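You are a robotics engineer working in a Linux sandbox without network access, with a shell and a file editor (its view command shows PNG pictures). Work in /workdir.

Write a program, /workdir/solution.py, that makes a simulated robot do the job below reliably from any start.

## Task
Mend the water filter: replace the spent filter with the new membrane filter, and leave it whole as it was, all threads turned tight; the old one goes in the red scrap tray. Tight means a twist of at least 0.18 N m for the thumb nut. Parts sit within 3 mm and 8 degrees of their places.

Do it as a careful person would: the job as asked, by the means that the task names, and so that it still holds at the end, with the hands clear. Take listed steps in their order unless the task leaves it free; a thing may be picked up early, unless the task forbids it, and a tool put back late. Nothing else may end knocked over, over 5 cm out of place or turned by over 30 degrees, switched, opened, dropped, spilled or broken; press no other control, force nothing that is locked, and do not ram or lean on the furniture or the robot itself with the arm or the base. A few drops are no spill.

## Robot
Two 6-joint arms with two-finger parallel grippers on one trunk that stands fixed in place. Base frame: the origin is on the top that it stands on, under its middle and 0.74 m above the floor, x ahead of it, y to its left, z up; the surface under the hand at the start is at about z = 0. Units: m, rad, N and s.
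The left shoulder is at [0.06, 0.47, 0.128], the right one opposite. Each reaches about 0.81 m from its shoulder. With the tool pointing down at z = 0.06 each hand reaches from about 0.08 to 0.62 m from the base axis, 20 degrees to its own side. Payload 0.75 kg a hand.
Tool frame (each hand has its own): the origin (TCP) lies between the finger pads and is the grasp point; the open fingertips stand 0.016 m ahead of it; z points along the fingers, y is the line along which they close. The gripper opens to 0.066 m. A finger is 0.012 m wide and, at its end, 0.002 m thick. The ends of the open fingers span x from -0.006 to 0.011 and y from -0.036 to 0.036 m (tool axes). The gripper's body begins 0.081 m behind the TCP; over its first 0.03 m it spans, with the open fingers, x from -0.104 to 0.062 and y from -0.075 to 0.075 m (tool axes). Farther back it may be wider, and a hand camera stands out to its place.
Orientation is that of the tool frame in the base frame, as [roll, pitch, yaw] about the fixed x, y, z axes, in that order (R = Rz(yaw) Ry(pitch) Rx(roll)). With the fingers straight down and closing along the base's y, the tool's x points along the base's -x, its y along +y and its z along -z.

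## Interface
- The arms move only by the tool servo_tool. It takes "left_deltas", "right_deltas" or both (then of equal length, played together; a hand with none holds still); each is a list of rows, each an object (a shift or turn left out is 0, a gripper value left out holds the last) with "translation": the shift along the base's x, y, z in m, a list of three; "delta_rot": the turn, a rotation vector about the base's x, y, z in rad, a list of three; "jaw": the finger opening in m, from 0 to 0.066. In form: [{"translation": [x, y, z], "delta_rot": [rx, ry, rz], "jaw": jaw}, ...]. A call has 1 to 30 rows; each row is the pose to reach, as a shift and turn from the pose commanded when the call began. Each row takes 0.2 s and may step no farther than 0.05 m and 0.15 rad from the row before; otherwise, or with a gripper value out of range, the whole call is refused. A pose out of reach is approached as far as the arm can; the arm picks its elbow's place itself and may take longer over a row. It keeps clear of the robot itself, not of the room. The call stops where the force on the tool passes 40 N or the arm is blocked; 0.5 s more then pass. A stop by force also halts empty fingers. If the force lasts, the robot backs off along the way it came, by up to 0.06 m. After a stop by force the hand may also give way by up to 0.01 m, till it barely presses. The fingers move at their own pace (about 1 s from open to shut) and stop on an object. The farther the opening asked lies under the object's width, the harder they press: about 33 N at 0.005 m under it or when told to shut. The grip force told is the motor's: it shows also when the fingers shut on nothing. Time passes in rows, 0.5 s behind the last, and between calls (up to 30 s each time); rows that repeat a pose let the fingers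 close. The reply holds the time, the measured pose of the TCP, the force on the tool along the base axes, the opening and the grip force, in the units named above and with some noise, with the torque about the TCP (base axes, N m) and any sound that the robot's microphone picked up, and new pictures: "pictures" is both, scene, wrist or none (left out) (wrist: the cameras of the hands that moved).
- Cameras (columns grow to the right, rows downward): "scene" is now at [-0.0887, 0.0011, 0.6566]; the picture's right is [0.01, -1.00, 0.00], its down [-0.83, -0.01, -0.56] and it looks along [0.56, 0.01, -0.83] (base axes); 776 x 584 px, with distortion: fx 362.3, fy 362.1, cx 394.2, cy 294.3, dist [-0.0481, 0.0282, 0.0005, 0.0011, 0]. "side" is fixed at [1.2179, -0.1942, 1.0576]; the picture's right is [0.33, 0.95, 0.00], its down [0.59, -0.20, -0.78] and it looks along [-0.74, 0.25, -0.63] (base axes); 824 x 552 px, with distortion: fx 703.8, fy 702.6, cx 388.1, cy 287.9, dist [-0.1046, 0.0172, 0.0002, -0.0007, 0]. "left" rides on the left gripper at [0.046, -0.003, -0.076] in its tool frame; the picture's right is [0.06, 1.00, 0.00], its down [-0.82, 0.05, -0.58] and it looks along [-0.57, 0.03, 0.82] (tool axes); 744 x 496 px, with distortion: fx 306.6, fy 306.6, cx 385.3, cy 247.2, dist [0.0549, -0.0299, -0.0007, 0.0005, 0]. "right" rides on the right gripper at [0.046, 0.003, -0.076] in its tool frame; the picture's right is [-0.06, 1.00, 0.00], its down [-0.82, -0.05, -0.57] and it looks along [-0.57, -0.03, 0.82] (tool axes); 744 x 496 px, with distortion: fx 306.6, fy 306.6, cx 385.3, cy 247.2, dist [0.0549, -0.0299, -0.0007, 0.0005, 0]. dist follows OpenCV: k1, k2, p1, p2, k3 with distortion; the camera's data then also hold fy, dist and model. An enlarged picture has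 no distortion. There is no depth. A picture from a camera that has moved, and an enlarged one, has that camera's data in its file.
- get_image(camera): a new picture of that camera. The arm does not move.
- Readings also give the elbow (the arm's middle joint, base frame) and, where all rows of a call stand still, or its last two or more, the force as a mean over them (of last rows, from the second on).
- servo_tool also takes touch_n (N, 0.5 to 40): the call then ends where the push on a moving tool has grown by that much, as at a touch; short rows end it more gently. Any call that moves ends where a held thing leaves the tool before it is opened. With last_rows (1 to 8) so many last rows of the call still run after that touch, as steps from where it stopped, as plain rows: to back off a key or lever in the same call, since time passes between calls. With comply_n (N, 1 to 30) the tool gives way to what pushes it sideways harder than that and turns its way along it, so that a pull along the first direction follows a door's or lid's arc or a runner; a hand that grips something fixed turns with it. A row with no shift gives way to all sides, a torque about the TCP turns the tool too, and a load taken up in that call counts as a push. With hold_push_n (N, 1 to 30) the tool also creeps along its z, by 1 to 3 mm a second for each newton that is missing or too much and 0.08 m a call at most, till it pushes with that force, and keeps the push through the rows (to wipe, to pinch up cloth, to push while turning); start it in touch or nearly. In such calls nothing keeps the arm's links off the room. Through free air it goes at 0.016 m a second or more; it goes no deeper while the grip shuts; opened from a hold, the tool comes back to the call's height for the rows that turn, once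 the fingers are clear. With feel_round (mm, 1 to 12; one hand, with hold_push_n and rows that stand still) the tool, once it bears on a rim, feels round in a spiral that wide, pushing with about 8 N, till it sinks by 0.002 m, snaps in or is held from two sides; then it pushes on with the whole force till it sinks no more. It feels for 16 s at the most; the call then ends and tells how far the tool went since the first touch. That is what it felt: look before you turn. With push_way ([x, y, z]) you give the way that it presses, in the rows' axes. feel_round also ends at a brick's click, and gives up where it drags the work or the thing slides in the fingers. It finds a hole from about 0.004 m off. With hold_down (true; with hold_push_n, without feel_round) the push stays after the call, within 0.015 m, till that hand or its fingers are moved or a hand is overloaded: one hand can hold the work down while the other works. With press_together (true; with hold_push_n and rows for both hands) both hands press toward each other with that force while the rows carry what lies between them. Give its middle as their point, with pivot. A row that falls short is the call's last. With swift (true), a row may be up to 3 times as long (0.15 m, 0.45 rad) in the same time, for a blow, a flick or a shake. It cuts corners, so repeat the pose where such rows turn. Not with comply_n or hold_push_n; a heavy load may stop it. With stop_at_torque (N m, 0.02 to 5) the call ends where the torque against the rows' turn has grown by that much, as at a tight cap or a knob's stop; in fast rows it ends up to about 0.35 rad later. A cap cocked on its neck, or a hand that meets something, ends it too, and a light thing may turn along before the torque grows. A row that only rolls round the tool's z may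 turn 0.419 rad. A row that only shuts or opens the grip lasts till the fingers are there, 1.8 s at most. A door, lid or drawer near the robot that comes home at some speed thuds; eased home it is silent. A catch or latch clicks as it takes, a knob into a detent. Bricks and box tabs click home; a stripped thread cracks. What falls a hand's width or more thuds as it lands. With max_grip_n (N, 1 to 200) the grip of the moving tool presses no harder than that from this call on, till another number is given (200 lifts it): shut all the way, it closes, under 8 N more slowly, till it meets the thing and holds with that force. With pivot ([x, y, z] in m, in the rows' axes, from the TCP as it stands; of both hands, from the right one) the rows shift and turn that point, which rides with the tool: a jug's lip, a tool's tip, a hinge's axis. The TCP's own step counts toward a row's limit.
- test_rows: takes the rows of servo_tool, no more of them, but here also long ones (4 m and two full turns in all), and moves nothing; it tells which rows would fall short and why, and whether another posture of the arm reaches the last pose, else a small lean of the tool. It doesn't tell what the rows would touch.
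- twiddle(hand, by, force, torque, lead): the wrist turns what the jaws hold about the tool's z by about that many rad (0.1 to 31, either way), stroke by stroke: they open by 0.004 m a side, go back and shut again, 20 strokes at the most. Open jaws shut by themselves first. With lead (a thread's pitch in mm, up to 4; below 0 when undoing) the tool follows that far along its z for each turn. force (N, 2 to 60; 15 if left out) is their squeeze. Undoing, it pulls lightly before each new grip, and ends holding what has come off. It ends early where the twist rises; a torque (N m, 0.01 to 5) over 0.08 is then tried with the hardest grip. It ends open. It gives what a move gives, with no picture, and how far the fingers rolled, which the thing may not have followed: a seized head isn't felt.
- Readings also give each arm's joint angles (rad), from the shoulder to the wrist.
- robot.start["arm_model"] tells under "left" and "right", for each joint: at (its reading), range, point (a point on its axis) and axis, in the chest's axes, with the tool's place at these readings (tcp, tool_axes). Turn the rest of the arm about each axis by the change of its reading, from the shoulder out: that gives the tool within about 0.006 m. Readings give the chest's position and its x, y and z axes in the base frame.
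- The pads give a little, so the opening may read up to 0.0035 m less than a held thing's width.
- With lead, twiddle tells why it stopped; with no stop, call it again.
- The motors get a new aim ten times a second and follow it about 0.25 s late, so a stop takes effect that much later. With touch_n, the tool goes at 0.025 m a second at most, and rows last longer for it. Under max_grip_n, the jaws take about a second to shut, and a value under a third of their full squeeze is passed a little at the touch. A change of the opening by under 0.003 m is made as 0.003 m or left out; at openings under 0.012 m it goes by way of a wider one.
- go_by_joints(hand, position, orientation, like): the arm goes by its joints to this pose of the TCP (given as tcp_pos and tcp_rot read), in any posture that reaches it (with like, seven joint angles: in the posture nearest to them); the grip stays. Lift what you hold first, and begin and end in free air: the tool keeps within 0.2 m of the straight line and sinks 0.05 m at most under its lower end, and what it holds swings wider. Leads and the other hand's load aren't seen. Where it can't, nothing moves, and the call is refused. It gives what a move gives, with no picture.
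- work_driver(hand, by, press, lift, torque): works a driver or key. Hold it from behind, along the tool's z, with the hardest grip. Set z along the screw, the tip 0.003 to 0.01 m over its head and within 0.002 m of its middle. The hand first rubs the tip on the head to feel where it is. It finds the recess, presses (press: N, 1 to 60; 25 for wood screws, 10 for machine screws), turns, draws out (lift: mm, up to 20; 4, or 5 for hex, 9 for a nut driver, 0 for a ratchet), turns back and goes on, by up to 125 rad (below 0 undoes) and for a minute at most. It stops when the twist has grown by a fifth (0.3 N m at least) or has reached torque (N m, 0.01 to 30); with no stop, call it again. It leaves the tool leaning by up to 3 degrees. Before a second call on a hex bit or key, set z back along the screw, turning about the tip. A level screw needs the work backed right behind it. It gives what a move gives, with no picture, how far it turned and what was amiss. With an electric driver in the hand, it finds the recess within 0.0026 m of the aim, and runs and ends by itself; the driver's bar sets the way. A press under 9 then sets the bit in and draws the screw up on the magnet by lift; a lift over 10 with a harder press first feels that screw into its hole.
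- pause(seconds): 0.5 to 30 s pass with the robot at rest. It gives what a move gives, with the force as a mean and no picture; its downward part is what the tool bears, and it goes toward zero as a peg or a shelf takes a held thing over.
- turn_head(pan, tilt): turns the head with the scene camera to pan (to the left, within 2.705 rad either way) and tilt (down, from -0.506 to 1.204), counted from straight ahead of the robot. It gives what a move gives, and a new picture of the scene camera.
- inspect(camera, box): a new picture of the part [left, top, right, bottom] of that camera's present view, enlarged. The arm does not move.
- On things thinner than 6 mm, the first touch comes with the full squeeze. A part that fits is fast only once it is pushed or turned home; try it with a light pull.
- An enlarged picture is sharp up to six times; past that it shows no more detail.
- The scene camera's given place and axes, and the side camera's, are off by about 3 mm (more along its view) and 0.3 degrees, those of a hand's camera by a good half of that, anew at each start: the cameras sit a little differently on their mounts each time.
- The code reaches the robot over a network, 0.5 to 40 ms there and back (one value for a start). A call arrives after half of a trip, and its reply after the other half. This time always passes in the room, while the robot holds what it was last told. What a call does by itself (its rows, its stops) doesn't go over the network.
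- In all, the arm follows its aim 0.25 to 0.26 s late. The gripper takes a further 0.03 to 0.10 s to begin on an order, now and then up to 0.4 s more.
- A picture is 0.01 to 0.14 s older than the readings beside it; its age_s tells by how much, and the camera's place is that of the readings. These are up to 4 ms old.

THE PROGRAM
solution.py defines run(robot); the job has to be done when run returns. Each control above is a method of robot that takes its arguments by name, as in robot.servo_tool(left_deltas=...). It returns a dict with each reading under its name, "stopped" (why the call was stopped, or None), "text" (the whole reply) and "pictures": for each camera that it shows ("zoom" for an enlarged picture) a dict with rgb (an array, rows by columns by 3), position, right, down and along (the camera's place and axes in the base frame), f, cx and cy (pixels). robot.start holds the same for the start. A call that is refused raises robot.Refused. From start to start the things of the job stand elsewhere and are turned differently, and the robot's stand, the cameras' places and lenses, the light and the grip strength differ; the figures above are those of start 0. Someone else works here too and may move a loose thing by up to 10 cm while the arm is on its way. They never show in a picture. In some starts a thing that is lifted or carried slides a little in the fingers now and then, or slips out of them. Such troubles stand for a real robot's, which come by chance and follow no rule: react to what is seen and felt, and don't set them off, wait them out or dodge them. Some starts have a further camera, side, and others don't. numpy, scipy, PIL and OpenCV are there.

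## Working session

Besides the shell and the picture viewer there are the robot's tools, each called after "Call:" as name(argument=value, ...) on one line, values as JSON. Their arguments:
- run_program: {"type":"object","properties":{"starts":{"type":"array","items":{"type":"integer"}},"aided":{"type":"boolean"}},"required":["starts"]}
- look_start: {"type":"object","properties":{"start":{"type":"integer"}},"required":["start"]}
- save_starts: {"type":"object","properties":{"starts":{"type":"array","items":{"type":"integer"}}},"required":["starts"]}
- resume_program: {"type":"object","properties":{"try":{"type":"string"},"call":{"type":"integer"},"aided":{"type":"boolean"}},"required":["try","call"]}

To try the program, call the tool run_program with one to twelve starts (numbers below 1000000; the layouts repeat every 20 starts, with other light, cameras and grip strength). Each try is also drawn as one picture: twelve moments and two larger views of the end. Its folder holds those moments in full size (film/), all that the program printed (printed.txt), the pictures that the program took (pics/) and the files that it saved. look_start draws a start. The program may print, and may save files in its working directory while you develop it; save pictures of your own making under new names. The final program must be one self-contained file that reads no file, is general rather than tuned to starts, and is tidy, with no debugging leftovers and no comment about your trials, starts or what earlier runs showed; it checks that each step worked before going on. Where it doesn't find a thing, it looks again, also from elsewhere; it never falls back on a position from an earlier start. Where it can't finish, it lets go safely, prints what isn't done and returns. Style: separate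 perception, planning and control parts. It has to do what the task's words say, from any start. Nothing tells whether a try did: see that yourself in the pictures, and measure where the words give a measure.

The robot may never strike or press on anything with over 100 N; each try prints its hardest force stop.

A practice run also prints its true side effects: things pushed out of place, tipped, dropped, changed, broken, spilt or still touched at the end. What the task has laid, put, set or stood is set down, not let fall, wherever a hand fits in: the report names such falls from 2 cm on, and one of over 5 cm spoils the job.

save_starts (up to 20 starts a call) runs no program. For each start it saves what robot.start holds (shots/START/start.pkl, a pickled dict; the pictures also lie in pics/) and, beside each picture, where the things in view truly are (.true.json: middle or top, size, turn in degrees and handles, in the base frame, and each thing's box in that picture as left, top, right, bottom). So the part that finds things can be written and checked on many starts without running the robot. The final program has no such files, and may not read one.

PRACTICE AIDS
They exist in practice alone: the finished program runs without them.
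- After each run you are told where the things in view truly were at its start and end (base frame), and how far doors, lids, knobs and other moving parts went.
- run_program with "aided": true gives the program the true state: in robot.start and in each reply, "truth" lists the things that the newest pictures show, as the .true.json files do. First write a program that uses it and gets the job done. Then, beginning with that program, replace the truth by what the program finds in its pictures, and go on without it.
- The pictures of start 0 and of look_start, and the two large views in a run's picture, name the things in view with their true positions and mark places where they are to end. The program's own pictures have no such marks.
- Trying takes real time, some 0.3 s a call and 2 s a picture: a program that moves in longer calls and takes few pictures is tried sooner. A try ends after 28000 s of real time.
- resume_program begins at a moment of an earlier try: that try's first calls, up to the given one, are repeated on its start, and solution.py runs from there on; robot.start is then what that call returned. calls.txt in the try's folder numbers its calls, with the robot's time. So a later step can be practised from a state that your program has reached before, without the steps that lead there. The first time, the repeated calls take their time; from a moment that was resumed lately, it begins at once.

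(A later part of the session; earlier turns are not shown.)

Call:
run_program(starts=[0,1,4], aided=true)

```text
start 0: the program ran to its end; ended at 58 s after 54 calls; force stops 0; side effects: filter nut1 is still touched; picture: runs/005_start0/film.png
truly, at the start (base frame, m): sediment filter middle [0.32, 0.09, 0.098], turned -90.0 degrees; carbon filter middle [0.32, 0.027, 0.098], turned -90.0 degrees; new membrane filter middle [0.31, -0.265, 0.084], turned -90.0 degrees; polishing filter middle [0.32, -0.099, 0.098], turned -90.0 degrees; clamp bar middle [0.32, -0.005, 0.153], turned -90.0 degrees; thumb nut middle [0.32, 0.145, 0.166], turned -90.0 degrees; pipe link middle [0.32, 0.058, 0.175], turned -90.0 degrees; thumb nut middle [0.32, -0.155, 0.166], turned -90.0 degrees; pipe link middle [0.32, -0.068, 0.175], turned -90.0 degrees; spent filter middle [0.32, -0.036, 0.098], turned -90.0 degrees; filter scrap top [0.31, 0.263, 0.013], turned -90.0 degrees; filter rack middle [0.32, -0.005, 0.093], turned -90.0 degrees; blue kit board middle [0.31, -0.005, 0.012], turned -90.0 degrees; red scrap tray middle [0.31, 0.263, 0.027], turned -90.0 degrees; filter leaflet middle [0.583, 0.344, 0.133], turned -91.0 degrees
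truly, at the end (base frame, m): sediment filter middle [0.32, 0.09, 0.098], turned -90.0 degrees; carbon filter middle [0.32, 0.027, 0.098], turned -90.0 degrees; new membrane filter middle [0.31, -0.265, 0.084], turned -90.0 degrees; polishing filter middle [0.32, -0.099, 0.098], turned -90.0 degrees; clamp bar middle [0.32, -0.005, 0.153], turned -90.0 degrees; thumb nut middle [0.32, 0.145, 0.166], turned -90.0 degrees; pipe link middle [0.32, 0.058, 0.175], turned -90.0 degrees; thumb nut middle [0.32, -0.155, 0.166], turned -96.0 degrees; pipe link middle [0.194, -0.207, 0.026], turned -90.0 degrees; spent filter middle [0.32, -0.036, 0.098], turned -90.0 degrees; filter scrap top [0.31, 0.263, 0.013], turned -90.0 degrees; filter rack middle [0.32, -0.005, 0.093], turned -90.0 degrees; blue kit board middle [0.31, -0.005, 0.012], turned -90.0 degrees; red scrap tray middle [0.31, 0.263, 0.027], turned -90.0 degrees; filter leaflet middle [0.583, 0.344, 0.133], turned -91.0 degrees
0.4 2.7 5.1] T [-0.24  0.03  0.02] w 0.01 33.2
  look 35 innov [0.5 -2.5 -0.1][0.1 -0.2 -0.1] 0.95 133 at [193.0 -212.6 45.5] [0.1 0.1 -57.3]
move #36 t=29 [-1.1 -3.2 3.3][0.1 -0.2 -0.0] lag [2.4 35.2 -18.8 1.4 -8.1 2.3] F [ -2.7 -11.6  20.4] T [-0.3   0.12  0.  ] w 0.01 32.5
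move #38 t=32 [1.3 2.7 -3.5][-0.2 0.5 0.2] lag [5.0 -29.7 -5.9 -6.4 8.9 8.3] F [-0.9  0.1 -6.7] T [ 0.2  -0.12 -0.03] w 0.04 0.0
move #39 t=34 [-3.8 -1.7 -2.5][-0.1 -0.0 -0.0] lag [-7.2 28.2 -32.9 -0.8 15.2 -10.0] F [ -8.3 -11.3  -6.3] T [ 0.2  -0.17 -0.04] w 0.04 0.0
  look 40 innov [-0.3 0.3 0.3][0.1 0.1 -0.0] 0.90 719 at [316.3 -156.8 207.5] [-0.2 -0.1 -57.3]
move #41 t=35 [1.4 0.5 1.8][-0.1 0.3 -0.0] lag [1.2 9.6 23.0 -4.6 -16.0 -0.7] F [0.8 1.2 5.1] T [-0.21  0.2  -0.07] w 0.04 0.1
False
settle #46 t=38 [-0.7 -0.8 -0.4][-0.2 0.3 -0.0] lag [0.6 -0.4 0.6 0.1 -8.7 -3.1] F [ 0.6 -0.8  0.3] T [ 0.18 -0.23  0.  ] w 0.04 0.0
  look 47 innov [0.0 -0.1 -0.3][0.0 0.0 -0.0] 0.86 716 at [319.9 -156.4 176.3] [-0.4 -0.3 -57.3]
False
settle #52 t=42 [0.7 0.9 -0.8][0.3 -0.2 0.3] lag [-0.2 0.2 -0.6 0.2 8.8 2.3] F [4.5 5.2 2.8] T [ 0.26 -0.12 -0.01] w 0.04 0.1
   #53 twiddle: the grip shut on nothing ['fingers rolled: -0.105', 'strokes: 1', 'stopped: the grip shut on nothing']
twiddle #53 t=58 [0.0 -0.8 0.7][-0.3 0.2 6.5] lag [0.7 -1.3 6.2 0.9 -8.2 111.1] F [-2.  -1.6 -0.4] T [ 0.06 -0.26  0.01] w 0.028 33.9
clock: 57.7
left_tcp_pos: [0.2645, 0.2475, 0.285]
left_tcp_rot: [-3.128, 0.007, 3.136]
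left_force: [-1.2, 1.6, -0.8]
left_mean force: [-0.81, 0.97, -0.83]
left_torque: [-0.04, -0.04, 0.02]
left_grip_width: 0.066
left_gripper_force: 0.1
left_joint angles: [0.824, -0.183, 0.0, 1.583, 0.005, 1.728, 0.819]
left_elbow: [0.0629, 0.467, 0.4339]
right_tcp_pos: [0.3223, -0.1502, 0.1746]
right_tcp_rot: [-3.081, -0.04, -1.396]
right_force: [-2.0, -1.6, -0.4]
right_mean force: [-1.69, -1.68, -0.09]
right_torque: [0.06, -0.26, 0.01]
right_grip_width: 0.028
right_gripper_force: 33.9
right_joint angles: [0.918, 0.18, 0.0, 1.52, -0.072, 1.424, -0.819]
right_elbow: [0.128, -0.3811, 0.413]
chest position: [-0.0001, 0.0001, 0.1279]
chest axes: [[1.0, 0.0, 0.0], [0.0, 1.0, 0.0], [0.0, 0.0, 1.0]]
head pan, tilt: [0.016, 0.974]
fingers rolled: -0.105
strokes: 1
stopped: the grip shut on nothing
  look 54 innov [0.0 0.0 -0.3][0.0 0.0 0.0] 0.88 602 at [320.4 -156.2 177.6] [-0.3 -0.4 -57.3]
   truth [('thumb nut', [0.32, 0.145, 0.166], -90.0, 0), ('thumb nut', [0.32, -0.155, 0.166], -96.0, 0)]
real 241.92345786094666

start 1: the program ran to its end; ended at 225 s after 49 calls; force stops 0; side effects: none; picture: runs/005_start1/film.png
truly, at the start (base frame, m): sediment filter middle [0.27, 0.09, 0.098], turned -90.0 degrees; carbon filter middle [0.27, 0.027, 0.098], turned -90.0 degrees; new membrane filter middle [0.26, -0.265, 0.084], turned -90.0 degrees; polishing filter middle [0.27, -0.099, 0.098], turned -90.0 degrees; clamp bar middle [0.27, -0.005, 0.153], turned -90.0 degrees; thumb nut middle [0.27, 0.145, 0.166], turned -90.0 degrees; pipe link middle [0.27, 0.058, 0.175], turned -90.0 degrees; thumb nut middle [0.27, -0.155, 0.166], turned -90.0 degrees; pipe link middle [0.27, -0.068, 0.175], turned -90.0 degrees; spent filter middle [0.27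, -0.036, 0.098], turned -90.0 degrees; filter scrap top [0.26, 0.263, 0.013], turned -90.0 degrees; filter rack middle [0.27, -0.005, 0.093], turned -90.0 degrees; blue kit board middle [0.26, -0.005, 0.012], turned -90.0 degrees; red scrap tray middle [0.26, 0.263, 0.027], turned -90.0 degrees; filter leaflet middle [0.535, 0.318, 0.133], turned -91.0 degrees
truly, at the end (base frame, m): sediment filter middle [0.27, 0.089, 0.098], turned -90.0 degrees; carbon filter middle [0.27, 0.026, 0.098], turned -90.0 degrees; new membrane filter middle [0.26, -0.265, 0.084], turned -90.0 degrees; polishing filter middle [0.27, -0.1, 0.098], turned -90.0 degrees; clamp bar middle [0.27, -0.005, 0.153], turned -90.0 degrees; thumb nut middle [0.27, 0.145, 0.166], turned -90.0 degrees; pipe link middle [0.27, 0.058, 0.175], turned -90.0 degrees; thumb nut middle [0.27, -0.155, 0.173], turned 160.0 degrees; pipe link middle [0.145, -0.207, 0.026], turned -90.0 degrees; spent filter middle [0.27, -0.037, 0.098], turned -90.0 degrees; filter scrap top [0.26, 0.263, 0.013], turned -90.0 degrees; filter rack middle [0.27, -0.005, 0.093], turned -90.0 degrees; blue kit board middle [0.26, -0.005, 0.012], turned -90.0 degrees; red scrap tray middle [0.26, 0.263, 0.027], turned -90.0 degrees; filter leaflet middle [0.535, 0.318, 0.133], turned -91.0 degrees
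ingers rolled: -12.008', 'strokes: 5']
twiddle #46 t=159 [1.2 -1.8 4.3][-0.3 0.4 115.6] lag [-7.3 3.2 10.9 4.5 -20.1 2012.2] F [-0.6 -0.1 -0.1] T [0.01 0.03 0.01] w 0.0446 0.0
clock: 159.1
left_tcp_pos: [0.2192, 0.2491, 0.2854]
left_tcp_rot: [-3.131, 0.005, 3.142]
left_force: [-0.1, 0.4, -0.1]
left_mean force: [0.08, 0.01, 0.13]
left_torque: [0.02, 0.01, -0.01]
left_grip_width: 0.066
left_gripper_force: 0.1
left_joint angles: [0.944, -0.279, 0.0, 1.676, 0.002, 1.735, 0.944]
left_elbow: [0.0452, 0.491, 0.4331]
right_tcp_pos: [0.2756, -0.1609, 0.1772]
right_tcp_rot: [3.07, 0.012, 0.49]
right_force: [-0.6, -0.1, -0.1]
right_mean force: [0.16, -0.54, -0.62]
right_torque: [0.01, 0.03, 0.01]
right_grip_width: 0.0446
right_gripper_force: 0.0
right_joint angles: [0.991, 0.099, 0.0, 1.62, -0.056, 1.468, -2.635]
right_elbow: [0.109, -0.3949, 0.4211]
chest position: [-0.0002, 0.0, 0.128]
chest axes: [[1.0, 0.0, 0.0], [0.0, 1.0, 0.0], [0.0, 0.0, 1.0]]
head pan, tilt: [-0.15, 1.054]
fingers rolled: -12.008
strokes: 5
  look 47 innov [-0.4 0.9 0.0][-0.1 -0.1 0.0] 0.75 540 at [271.0 -156.3 181.5] [-0.0 -0.7 -57.3]
   truth [('thumb nut', [0.27, 0.145, 0.166], -90.0, 0), ('thumb nut', [0.27, -0.155, 0.171], -162.0, 0)]
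   #48 twiddle: None ['fingers rolled: -12.008', 'strokes: 5']
twiddle #48 t=225 [0.1 -1.9 7.2][-0.3 0.1 81.8] lag [-7.1 5.1 18.1 4.5 -27.9 1422.3] F [ 0.7 -1.  -0.8] T [ 0.04 -0.01  0.06] w 0.066 0.1
clock: 225.4
left_tcp_pos: [0.2193, 0.2491, 0.2854]
left_tcp_rot: [-3.133, 0.005, 3.142]
left_force: [0.5, -0.2, 1.0]
left_mean force: [-0.07, 0.08, 0.02]
left_torque: [-0.02, -0.06, -0.02]
left_grip_width: 0.066
left_gripper_force: 0.1
left_joint angles: [0.944, -0.279, 0.0, 1.676, 0.002, 1.735, 0.944]
left_elbow: [0.0452, 0.491, 0.4331]
right_tcp_pos: [0.2757, -0.1608, 0.1801]
right_tcp_rot: [3.077, -0.03, -0.099]
right_force: [0.7, -1.0, -0.8]
right_mean force: [-0.16, -0.92, -0.78]
right_torque: [0.04, -0.01, 0.06]
right_grip_width: 0.066
right_gripper_force: 0.1
right_joint angles: [0.991, 0.096, 0.0, 1.613, -0.058, 1.475, -2.044]
right_elbow: [0.1082, -0.3959, 0.4211]
chest position: [-0.0002, 0.0, 0.128]
chest axes: [[1.0, 0.0, 0.0], [0.0, 1.0, 0.0], [0.0, 0.0, 1.0]]
head pan, tilt: [-0.15, 1.054]
fingers rolled: -12.008
strokes: 5
  look 49 innov [-0.1 0.7 -0.1][-0.1 0.0 0.1] 0.73 686 at [270.2 -156.9 184.2] [-0.1 -0.5 -57.3]
   truth [('thumb nut', [0.27, 0.145, 0.166], -90.0, 0), ('thumb nut', [0.27, -0.155, 0.173], 160.0, 0)]
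real 1036.228502035141

start 4: the program ran to its end; ended at 183 s after 57 calls; force stops 0; side effects: none; picture: runs/005_start4/film.png
truly, at the start (base frame, m): sediment filter middle [0.32, 0.04, 0.098], turned -90.0 degrees; carbon filter middle [0.32, -0.023, 0.098], turned -90.0 degrees; new membrane filter middle [0.31, -0.315, 0.084], turned -90.0 degrees; polishing filter middle [0.32, -0.149, 0.098], turned -90.0 degrees; clamp bar middle [0.32, -0.055, 0.153], turned -90.0 degrees; thumb nut middle [0.32, 0.095, 0.166], turned -90.0 degrees; pipe link middle [0.32, 0.008, 0.175], turned -90.0 degrees; thumb nut middle [0.32, -0.205, 0.166], turned -90.0 degrees; pipe link middle [0.32, -0.118, 0.175], turned -90.0 degrees; spent filter middle [0.32, -0.086, 0.098], turned -90.0 degrees; filter scrap top [0.31, 0.213, 0.013], turned -90.0 degrees; filter rack middle [0.32, -0.055, 0.093], turned -90.0 degrees; red scrap tray middle [0.31, 0.213, 0.027], turned -90.0 degrees; blue kit board middle [0.31, -0.055, 0.012], turned -90.0 degrees; filter leaflet middle [0.575, 0.299, 0.133], turned -88.0 degrees
truly, at the end (base frame, m): sediment filter middle [0.32, 0.039, 0.098], turned -90.0 degrees; carbon filter middle [0.32, -0.024, 0.098], turned -90.0 degrees; new membrane filter middle [0.31, -0.315, 0.084], turned -90.0 degrees; polishing filter middle [0.32, -0.15, 0.098], turned -90.0 degrees; clamp bar middle [0.32, -0.055, 0.153], turned -90.0 degrees; thumb nut middle [0.32, 0.095, 0.166], turned -90.0 degrees; pipe link middle [0.32, 0.008, 0.175], turned -90.0 degrees; thumb nut middle [0.319, -0.205, 0.169], turned 17.0 degrees; pipe link middle [0.192, -0.26, 0.026], turned -89.0 degrees; spent filter middle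 [0.32, -0.087, 0.098], turned -90.0 degrees; filter scrap top [0.31, 0.213, 0.013], turned -90.0 degrees; filter rack middle [0.32, -0.055, 0.093], turned -90.0 degrees; blue kit board middle [0.31, -0.055, 0.012], turned -90.0 degrees; red scrap tray middle [0.31, 0.213, 0.027], turned -90.0 degrees; filter leaflet middle [0.575, 0.299, 0.133], turned -88.0 degrees
9  0.04] w 0.0658 0.0
clock: 180.2
left_tcp_pos: [0.2697, 0.1994, 0.2854]
left_tcp_rot: [-3.131, -0.003, -3.14]
left_force: [-1.1, 0.3, 0.4]
left_torque: [0.0, 0.02, 0.03]
left_grip_width: 0.066
left_gripper_force: 0.1
left_joint angles: [0.906, -0.045, 0.0, 1.431, 0.009, 1.749, 0.909]
left_elbow: [0.0879, 0.4341, 0.4301]
right_tcp_pos: [0.3231, -0.2029, 0.211]
right_tcp_rot: [-3.091, 0.038, -2.794]
right_force: [-5.2, -6.2, -6.7]
right_torque: [0.3, -0.19, 0.04]
right_grip_width: 0.0658
right_gripper_force: 0.0
right_joint angles: [0.827, 0.045, 0.0, 1.574, -0.063, 1.513, 0.483]
right_elbow: [0.1101, -0.416, 0.425]
chest position: [-0.0001, 0.0002, 0.1279]
chest axes: [[1.0, 0.0, 0.0], [0.0, 1.0, 0.0], [0.0, 0.0, 1.0]]
head pan, tilt: [-0.003, 0.96]
stopped: the force on the tool changed by as much as was asked; the commanded pose is now the measured one
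fingers rolled: -6.283
strokes: 4
  look 55 innov [-0.6 0.2 -1.0][-0.1 -0.4 0.0] 0.62 447 at [320.7 -204.4 209.6] [0.8 -0.4 -57.3]
   truth [('thumb nut', [0.32, 0.095, 0.166], -90.0, 0), ('thumb nut', [0.319, -0.205, 0.169], 17.0, 0)]
   #56 twiddle: the jaws are shut, and hold nothing ['fingers rolled: 0.0', 'strokes: 0', 'stopped: the jaws are shut, and hold nothing']
twiddle #56 t=183 [1.5 0.5 33.9][-0.1 -0.4 -72.6] lag [-3.3 6.6 106.4 3.2 -111.2 -1269.6] F [-1.8  0.4 -2.8] T [ 0.11 -0.01  0.  ] w 0.0 24.0
clock: 182.9
left_tcp_pos: [0.2697, 0.1994, 0.2854]
left_tcp_rot: [-3.131, -0.003, -3.14]
left_force: [-0.3, -0.2, 0.5]
left_mean force: [0.28, -0.07, -0.14]
left_torque: [0.0, 0.0, 0.0]
left_grip_width: 0.066
left_gripper_force: 0.0
left_joint angles: [0.906, -0.045, 0.0, 1.431, 0.009, 1.749, 0.909]
left_elbow: [0.0879, 0.4341, 0.4301]
right_tcp_pos: [0.3233, -0.2028, 0.2115]
right_tcp_rot: [-3.091, 0.038, -2.796]
right_force: [-1.8, 0.4, -2.8]
right_mean force: [-1.26, -0.92, -2.41]
right_torque: [0.11, -0.01, 0.0]
right_grip_width: 0.0
right_gripper_force: 24.0
right_joint angles: [0.827, 0.045, 0.0, 1.573, -0.063, 1.513, 0.483]
right_elbow: [0.1101, -0.416, 0.425]
chest position: [-0.0001, 0.0002, 0.1279]
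chest axes: [[1.0, 0.0, 0.0], [0.0, 1.0, 0.0], [0.0, 0.0, 1.0]]
head pan, tilt: [-0.003, 0.96]
fingers rolled: 0.0
strokes: 0
stopped: the jaws are shut, and hold nothing
  look 57 innov [-0.5 0.2 -0.8][-0.0 -0.4 -0.0] 0.60 370 at [321.0 -204.4 210.3] [0.8 -0.3 -57.3]
   truth [('thumb nut', [0.32, 0.095, 0.166], -90.0, 0), ('thumb nut', [0.319, -0.205, 0.169], 17.0, 0)]
real 819.1659398078918
```

```bash
cd /workdir; grep -h -v -E "^(left_|right_|chest|head|clock|left j|right j)" runs/005_start0/printed.txt | cut -c1-260; grep real runs/005*/printed.txt
```

```text
  look 2 innov [0.3 -7.5 4.1][0.4 3.6 -1.1] 0.79 714 at [277.3 -94.0 320.2] [-4.0 -0.3 -57.2]
move #3 t=3 [-1.4 -0.5 -1.9][-0.1 0.3 0.2] lag [-2.0 -14.6 -0.2 -5.9 -1.4 -1.0] F [10.3 12.9  6.1] T [-0.11  0.18 -0.02] w 0.066 0.1
  look 4 innov [1.0 1.1 0.7][0.2 0.1 -0.0] 0.83 807 at [319.5 -154.8 238.8] [-0.4 0.1 -57.3]
move #5 t=7 [-0.2 -2.6 -2.9][-0.4 1.7 0.1] lag [13.6 8.1 -5.4 -23.2 -14.0 5.8] F [-10.3 -17.5  -9.4] T [ 0.27 -0.1  -0.02] w 0.066 0.1
  look 6 innov [-1.0 -0.6 -0.0][0.1 -0.0 -0.1] 0.96 878 at [319.3 -71.8 222.0] [-1.8 -0.5 -57.3]
False
settle #11 t=11 [-0.8 -0.8 2.1][-0.4 0.2 -0.3] lag [-2.2 -0.4 4.3 2.1 -6.6 -2.7] F [ -7.8 -15.   -9.3] T [ 0.19 -0.17  0.03] w 0.066 0.1
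  look 12 innov [0.2 -0.1 -0.1][0.0 0.0 0.1] 0.95 883 at [319.7 -69.3 226.8] [-0.4 -0.4 -57.3]
move #13 t=12 [-0.7 1.5 -6.5][-0.8 0.3 0.0] lag [-2.1 -28.8 10.6 0.4 -5.0 -7.2] F [10.6 18.3  5.5] T [-0.19  0.19 -0.03] w 0.045 0.0
False
settle #18 t=16 [-0.5 -0.1 0.6][-0.0 0.1 0.2] lag [1.6 1.0 -1.1 -0.2 2.0 -0.4] F [-2.2 -2.6 -4.8] T [ 0.21 -0.23  0.01] w 0.045 0.0
  look 19 innov [-0.5 -0.4 -0.1][0.1 -0.0 -0.0] 0.91 778 at [319.7 -69.0 181.4] [-0.3 -0.1 -57.3]
False
settle #24 t=20 [-0.3 0.3 0.8][0.2 -0.2 0.1] lag [-2.8 0.3 -0.2 2.1 3.3 0.2] F [6.  9.8 2.3] T [ 0.15 -0.02 -0.01] w 0.045 0.0
grip #25 t=21 [-0.4 -1.5 1.1][-0.1 0.2 0.0] lag [0.1 1.0 -0.4 0.0 -4.3 2.3] F [0.3 1.1 0.3] T [ 0.09 -0.04 -0.03] w 0.01 33.1
  look 26 innov [0.2 -0.1 -0.1][0.0 0.0 0.0] 0.90 410 at [320.1 -69.8 181.8] [-0.3 -0.2 -57.3]
   #27 servo_tool: None ['heard: pop']
pull 5 #27 t=22 [-0.3 -0.5 6.4][0.3 0.1 -0.0] lag [-0.8 -16.2 -1.2 -1.3 -4.4 -0.8] F [-1.8 -3.3 -7.8] T [ 0.2 -0.2  0. ] w 0.01 33.0
pull 10 #28 t=23 [-0.6 -1.0 16.2][1.4 -0.7 -0.0] lag [-1.3 -15.4 -7.3 0.3 -1.6 -1.3] F [ 0.3 -0.7 -6.9] T [ 0.15 -0.04  0.02] w 0.01 33.4
  look 29 innov [0.3 -0.2 -0.1][-0.1 0.1 0.1] 0.80 336 at [320.0 -69.3 197.0] [0.5 1.3 -57.3]
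   truth [('pipe link', [0.32, 0.058, 0.175], -90.0, 0), ('pipe link', [0.32, -0.067, 0.19], -90.0, 2), ('spent filter', [0.32, -0.037, 0.098], -90.0, 0), ('filter rack', [0.32, -0.005, 0.093], -90.0, 0)]
move #30 t=24 [-0.3 0.5 4.8][0.5 -0.6 0.0] lag [-0.4 22.5 -2.2 1.5 3.2 2.8] F [-10.1 -16.9  -8.8] T [ 0.17 -0.05  0.06] w 0.01 33.0
  look 31 innov [0.0 0.2 0.1][0.1 -0.1 0.1] 0.75 339 at [320.2 -68.0 230.0] [0.5 0.5 -57.3]
   truth [('pipe link', [0.32, 0.058, 0.175], -90.0, 0), ('pipe link', [0.32, -0.066, 0.223], -90.0, 1)]
move #33 t=26 [-0.2 0.8 9.0][0.5 -0.5 -0.3] lag [-2.3 -8.9 31.1 5.6 -20.1 -4.0] F [ 5.1 10.   4.4] T [-0.19  0.15  0.03] w 0.01 33.3
move #34 t=28 [-3.0 -4.4 0.8][0.0 0.0 0.0] lag [-3.8 33.4 -10.5 0.7 -1.4 -4.2] F [0.4 2.7 5.1] T [-0.24  0.03  0.02] w 0.01 33.2
  look 35 innov [0.5 -2.5 -0.1][0.1 -0.2 -0.1] 0.95 133 at [193.0 -212.6 45.5] [0.1 0.1 -57.3]
move #36 t=29 [-1.1 -3.2 3.3][0.1 -0.2 -0.0] lag [2.4 35.2 -18.8 1.4 -8.1 2.3] F [ -2.7 -11.6  20.4] T [-0.3   0.12  0.  ] w 0.01 32.5
move #38 t=32 [1.3 2.7 -3.5][-0.2 0.5 0.2] lag [5.0 -29.7 -5.9 -6.4 8.9 8.3] F [-0.9  0.1 -6.7] T [ 0.2  -0.12 -0.03] w 0.04 0.0
move #39 t=34 [-3.8 -1.7 -2.5][-0.1 -0.0 -0.0] lag [-7.2 28.2 -32.9 -0.8 15.2 -10.0] F [ -8.3 -11.3  -6.3] T [ 0.2  -0.17 -0.04] w 0.04 0.0
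  look 40 innov [-0.3 0.3 0.3][0.1 0.1 -0.0] 0.90 719 at [316.3 -156.8 207.5] [-0.2 -0.1 -57.3]
move #41 t=35 [1.4 0.5 1.8][-0.1 0.3 -0.0] lag [1.2 9.6 23.0 -4.6 -16.0 -0.7] F [0.8 1.2 5.1] T [-0.21  0.2  -0.07] w 0.04 0.1
False
settle #46 t=38 [-0.7 -0.8 -0.4][-0.2 0.3 -0.0] lag [0.6 -0.4 0.6 0.1 -8.7 -3.1] F [ 0.6 -0.8  0.3] T [ 0.18 -0.23  0.  ] w 0.04 0.0
  look 47 innov [0.0 -0.1 -0.3][0.0 0.0 -0.0] 0.86 716 at [319.9 -156.4 176.3] [-0.4 -0.3 -57.3]
False
settle #52 t=42 [0.7 0.9 -0.8][0.3 -0.2 0.3] lag [-0.2 0.2 -0.6 0.2 8.8 2.3] F [4.5 5.2 2.8] T [ 0.26 -0.12 -0.01] w 0.04 0.1
   #53 twiddle: the grip shut on nothing ['fingers rolled: -0.105', 'strokes: 1', 'stopped: the grip shut on nothing']
twiddle #53 t=58 [0.0 -0.8 0.7][-0.3 0.2 6.5] lag [0.7 -1.3 6.2 0.9 -8.2 111.1] F [-2.  -1.6 -0.4] T [ 0.06 -0.26  0.01] w 0.028 33.9
fingers rolled: -0.105
strokes: 1
stopped: the grip shut on nothing
  look 54 innov [0.0 0.0 -0.3][0.0 0.0 0.0] 0.88 602 at [320.4 -156.2 177.6] [-0.3 -0.4 -57.3]
   truth [('thumb nut', [0.32, 0.145, 0.166], -90.0, 0), ('thumb nut', [0.32, -0.155, 0.166], -96.0, 0)]
real 241.92345786094666
runs/005_start0/printed.txt:real 241.92345786094666
runs/005_start1/printed.txt:real 1036.228502035141
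runs/005_start4/printed.txt:real 819.1659398078918
```

```bash
cd /workdir; ls; wc -l src/*; cat src/a_geom.py src/b_kit.py
```

```text
__pycache__
ba.py
build.sh
dev.py
kin0.py
mock.py
mont.py
pics
runs
shots
solution.py
src
start0
t1.py
t2.py
t3.py
t4.py
v
  187 src/a_geom.py
   88 src/b_kit.py
  247 src/c_vision.py
  230 src/d_arm.py
   67 src/x_exp1.py
   21 src/z_rec.py
  840 total
import cv2
import numpy as np
from scipy.spatial import ConvexHull
from scipy.spatial.transform import Rotation

# ======================================================================================
# Geometry: poses are 4 x 4 matrices, lengths are metres, angles radians
# ======================================================================================

MM = 0.001
DEG = np.pi / 180
EX, EY, EZ = np.eye(3)


def turn(vector):
    return cv2.Rodrigues(np.asarray(vector, float).reshape(3, 1))[0]


def turn_vector(matrix):
    return Rotation.from_matrix(matrix).as_rotvec()


def pose(position=(0, 0, 0), rotation=None):
    result = np.eye(4)
    result[:3, 3] = position
    if rotation is not None:
        result[:3, :3] = rotation
    return result


def inverse(p):
    return pose(-p[:3, :3].T @ p[:3, 3], p[:3, :3].T)


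def tidied(p):
    """The pose with rounding errors taken out of its rotation."""
    rotation = p[:3, :3]
    return pose(p[:3, 3], rotation @ (3 * np.eye(3) - rotation.T @ rotation) / 2)


def apply(p, points):
    return np.asarray(points, float) @ p[:3, :3].T + p[:3, 3]


def shifted(p, shift):
    return pose(p[:3, 3] + shift, p[:3, :3])


def nudged(p, step):
    """The pose after a shift (step[:3]) and a turn about its origin (step[3:]), in outer axes."""
    return pose(p[:3, 3] + step[:3], turn(step[3:]) @ p[:3, :3])


def difference(goal, p):
    """The step for which nudged(p, step) is the goal."""
    return np.r_[goal[:3, 3] - p[:3, 3], turn_vector(goal[:3, :3] @ p[:3, :3].T)]


def norm(vectors):
    return np.sqrt(np.sum(np.square(vectors), axis=-1))


def unit(vectors):
    return vectors / np.maximum(norm(vectors), 1e-12)[..., None]


def angle_between(a, b):
    return float(np.arccos(np.clip(unit(a) @ unit(b), -1, 1)))


# ======================================================================================
# Solids: they give sample points along their edges, and can be hit by rays
# ======================================================================================

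EDGE_STEP = 1.0 * MM


def line_samples(a, b):
    count = max(2, int(norm(b - a) / EDGE_STEP))
    along = (np.arange(count) + 0.5)[:, None] / count
    return a + along * (b - a), np.tile((b - a) / count, (count, 1))


def join_samples(samples):
    if not samples:
        return np.zeros((0, 3)), np.zeros((0, 3))
    return np.vstack([s[0] for s in samples]), np.vstack([s[1] for s in samples])


class Hull:
    """The convex hull of some corners. Without 'traced' it only hides what is behind it."""

    def __init__(self, corners, material, traced=True):
        self.corners = np.array(corners, float)
        self.material = material
        hull = ConvexHull(self.corners)
        self.planes = np.unique(np.round(hull.equations, 8), axis=0)
        self.middle = (self.corners.min(0) + self.corners.max(0)) / 2
        self.radius = norm(self.corners - self.middle).max()
        creases = set()
        for face, others in enumerate(hull.neighbors if traced else []):
            for other in others:
                if hull.equations[face, :3] @ hull.equations[other, :3] < 0.999:
                    creases.add(tuple(sorted(set(hull.simplices[face]) & set(hull.simplices[other]))))
        self.creases = join_samples([line_samples(*self.corners[list(c)]) for c in sorted(creases)])

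    def edges(self, eye):
        return self.creases

    def hit(self, eye, rays):
        slope = self.planes[:, :3] @ rays.T
        gap = -(self.planes[:, :3] @ eye + self.planes[:, 3])[:, None]
        reach = gap / np.where(np.abs(slope) < 1e-12, 1e-12, slope)
        enter = np.where(slope < 0, reach, -np.inf).max(0)
        leave = np.where(slope >= 0, reach, np.inf).min(0)
        return np.where((enter < leave) & (enter > 0), enter, np.inf)


def block(size_x, size_y, low, high, material, at=(0, 0), traced=True):
    corners = [(at[0] + sx * size_x / 2, at[1] + sy * size_y / 2, z)
               for sx in (-1, 1) for sy in (-1, 1) for z in (low, high)]
    return Hull(corners, material, traced)


class Round:
    """A solid of revolution about the z axis of its frame, given by (radius, height) pairs."""

    def __init__(self, profile, material, frame=None, traced=True):
        self.profile = np.array(profile, float)
        self.material = material
        self.frame = np.eye(4) if frame is None else frame
        self.back = inverse(self.frame)
        self.traced = traced
        low, high = self.profile[0, 1], self.profile[-1, 1]
        self.middle = apply(self.frame, [0, 0, (low + high) / 2])
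        self.radius = np.hypot(self.profile[:, 0].max(), (high - low) / 2)
        self.bands = [(r0, z0, z1, (r1 - r0) / (z1 - z0))
                      for (r0, z0), (r1, z1) in zip(self.profile, self.profile[1:]) if z1 > z0]
        rims = []
        for radius, z in self.profile if traced else []:
            count = max(40, int(2 * np.pi * radius / EDGE_STEP))
            angles = np.arange(count) * 2 * np.pi / count
            cos, sin = radius * np.cos(angles), radius * np.sin(angles)
            rims.append((np.c_[cos, sin, np.full(count, z)], np.c_[-sin, cos, 0 * cos] * 2 * np.pi / count))
        self.rims = join_samples(rims)

    def edges(self, eye):
        x, y, z = apply(self.back, eye)
        samples = [self.rims]
        for r0, z0, z1, slope in self.bands if self.traced else []:
            ratio = (r0 + slope * (z - z0)) / max(np.hypot(x, y), 1e-9)
            for side in (-1, 1) if abs(ratio) < 1 else ():
                angle = np.arctan2(y, x) + side * np.arccos(ratio)
                out = np.array([np.cos(angle), np.sin(angle), 0])
                samples.append(line_samples(r0 * out + z0 * EZ, (r0 + slope * (z1 - z0)) * out + z1 * EZ))
        points, steps = join_samples(samples)
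        return apply(self.frame, points), steps @ self.frame[:3, :3].T

    def hit(self, eye, rays):
        ex, ey, ez = apply(self.back, eye)
        dx, dy, dz = (rays @ self.frame[:3, :3]).T
        dz = np.where(np.abs(dz) < 1e-9, 1e-9, dz)
        best = np.full(len(rays), np.inf)
        for r0, z0, z1, slope in self.bands:
            level = r0 + slope * (ez - z0)
            a = dx * dx + dy * dy - (slope * dz) ** 2
            a = np.where(np.abs(a) < 1e-12, 1e-12, a)
            b = ex * dx + ey * dy - level * slope * dz
            square = b * b - a * (ex * ex + ey * ey - level * level)
            reach = (-b - np.sqrt(np.maximum(square, 0))) / a
            z = ez + reach * dz
            best = np.where((square > 0) & (z >= z0) & (z <= z1) & (reach > 0) & (reach < best), reach, best)
            for z, radius in ((z0, r0), (z1, r0 + slope * (z1 - z0))):
                reach = (z - ez) / dz
                inside = (ex + reach * dx) ** 2 + (ey + reach * dy) ** 2 <= radius * radius
                best = np.where(inside & (reach > 0) & (reach < best), reach, best)
        return best


class Body:
    """Solids that move as one."""

    def __init__(self, name, solids, place=None):
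        self.name = name
        self.solids = solids
        self.place = np.eye(4) if place is None else place


# ======================================================================================
# The kit: what its parts look like. The rack's frame has y along the row, z = 0 on the table
# ======================================================================================

# name: redness, blueness, their spreads, least and greatest brightness (see colour_features)
MATERIALS = {
    "unknown": (0.0, 0.0, 9.0, 9.0, 0.0, 9.0),
    "hidden": (0.0, 0.0, 9.0, 9.0, 0.0, 9.0),
    "table": (0.04, -0.10, 0.09, 0.14, 4.8, 5.6),
    "board": (-0.25, 0.27, 0.11, 0.12, 4.1, 5.25),
        "base": (-0.10, 0.05, 0.08, 0.08, 4.1, 5.2),
    "steel": (0.0, 0.03, 0.09, 0.09, 4.2, 5.6),
    "black": (0.0, 0.02, 0.14, 0.14, 2.5, 4.3),
    "white": (0.0, -0.01, 0.07, 0.08, 5.1, 5.6),
    "seal": (-0.6, 0.5, 0.35, 0.25, 4.5, 5.5),
    "blue": (-0.6, 0.5, 0.35, 0.25, 4.4, 5.5),
    "green": (-0.75, -0.45, 0.35, 0.2, 4.1, 5.3),
    "brown": (0.45, -0.55, 0.18, 0.3, 3.9, 5.2),
    "yellow": (0.17, -1.0, 0.11, 0.45, 4.7, 5.6),
    "cork": (0.35, -0.45, 0.16, 0.22, 4.3, 5.4),
    "red": (1.05, -0.05, 0.35, 0.18, 4.3, 5.5),
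}
MATERIAL = {name: number for number, name in enumerate(MATERIALS)}
MATERIAL_TABLE = np.array(list(MATERIALS.values()), np.float32)
PIXEL_ORIGIN = -0.5

D = dict(board_x=306.1, board_y=676, board_z=9, board_at=-9.6, plate_x=91.5, plate_y=343.5, plate_z=11,
         base_x=83, base_y=335, base_z=42.5, post_r=7, stud_r=4, stud_z=176.2, stud_y=150,
         pitch=63, fil_r=24, fil_z=23, fil_h=125, fil_ch=4, fil_cr=4.2, nip_r=7.9, nip_h=149, nip_ch=2.5, nip_cr=1.4,
         bar_x=37.1, bar_y=335.4, bar_z=148.5, bar_h=9, nut_r=14.55, nut_z=159.5, nut_h=15, nut_ch=0.7,
         link_r=12.5, link_z=158, link_h=34, link_ch=3, link_cr=2.8, seal_h=4.7, seal_r=12.45, pipe_r=7.5, pipe_z=25.8,
         ring_r=30, ring_ri=25, ring_z=23, ring_y=-260.2, tray_x=199.6, tray_y=103.3, tray_h=35, tray_at=268.1)


def d(name):
    return D[name] * MM


def kit_solids():
    at = (d("board_at"), 0)
    solids = [block(d("board_x") + 0.08, d("board_y") + 0.08, -0.01, 0, "table", at, traced=False),
              block(d("board_x")+0.004, d("board_y")+0.004, 0, d("board_z") - 0.0002, "table", at, traced=False),
              block(d("board_x"), d("board_y"), d("board_z") - 0.0002, d("board_z"), "board", at),
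              block(d("plate_x"), d("plate_y"), d("board_z"), d("plate_z"), "steel"),
              block(d("base_x"), d("base_y"), d("plate_z"), d("base_z"), "base", traced=False)]
    for side in (-1, 1):
        solids.append(Round([(d("post_r"), d("base_z")), (d("post_r"), d("bar_z")), (d("stud_r"), d("bar_z")),
                             (d("stud_r"), d("stud_z") - 0.001), (d("stud_r") - 0.001, d("stud_z"))], "steel", pose((0, side * d("stud_y"), 0))))
    return solids


def ring_solids():
    return [Round([(d("ring_r"), d("board_z")), (d("ring_r"), d("ring_z"))], "cork", pose((d("board_at"), d("ring_y"), 0)))]


def filter_solids(material):
    r, h = d("fil_r"), d("fil_h")
    return [Round([(r - d("fil_cr"), 0), (r, d("fil_ch")), (r, d("base_z") - d("fil_z")), (r, h - d("fil_ch")), (r - d("fil_cr"), h)], material),
            Round([(d("nip_r"), h), (d("nip_r"), d("nip_h") - d("nip_ch")), (d("nip_r") - d("nip_cr"), d("nip_h"))], "white")]


def bar_solids():
    return [block(d("bar_x"), d("bar_y"), 0, d("bar_h"), "steel")]


def nut_solids():
    r, h, c = d("nut_r"), d("nut_h"), d("nut_ch")
    return [Round([(r - c, 0), (r, c), (r, h - c), (r - c, h)], "black")]


def link_solids():
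    r, h = d("link_r"), d("link_h")
    solids = [Round([(d("pipe_r"), -d("pitch") / 2), (d("pipe_r"), d("pitch") / 2)], "white",
                    pose((0, 0, d("pipe_z")), turn(EX * np.pi / 2)))]
    for side in (-1, 1):
        frame = pose((0, side * d("pitch") / 2, 0))
        solids.append(Round([(r, d("seal_h")), (r, h - d("link_ch")), (r - d("link_cr"), h)], "white", frame))
        solids.append(Round([(d("seal_r"), 0), (d("seal_r"), d("seal_h"))], "seal", frame))
    return solids


def tray_solids():
    c = 0.006
    corners = [(sx * (d("tray_x") / 2 - a), sy * (d("tray_y") / 2 - b), z)
               for sx in (-1, 1) for sy in (-1, 1) for a, b in ((c, 0), (0, c)) for z in (0, d("tray_h"))]
    return [Hull(corners, "red")]
```

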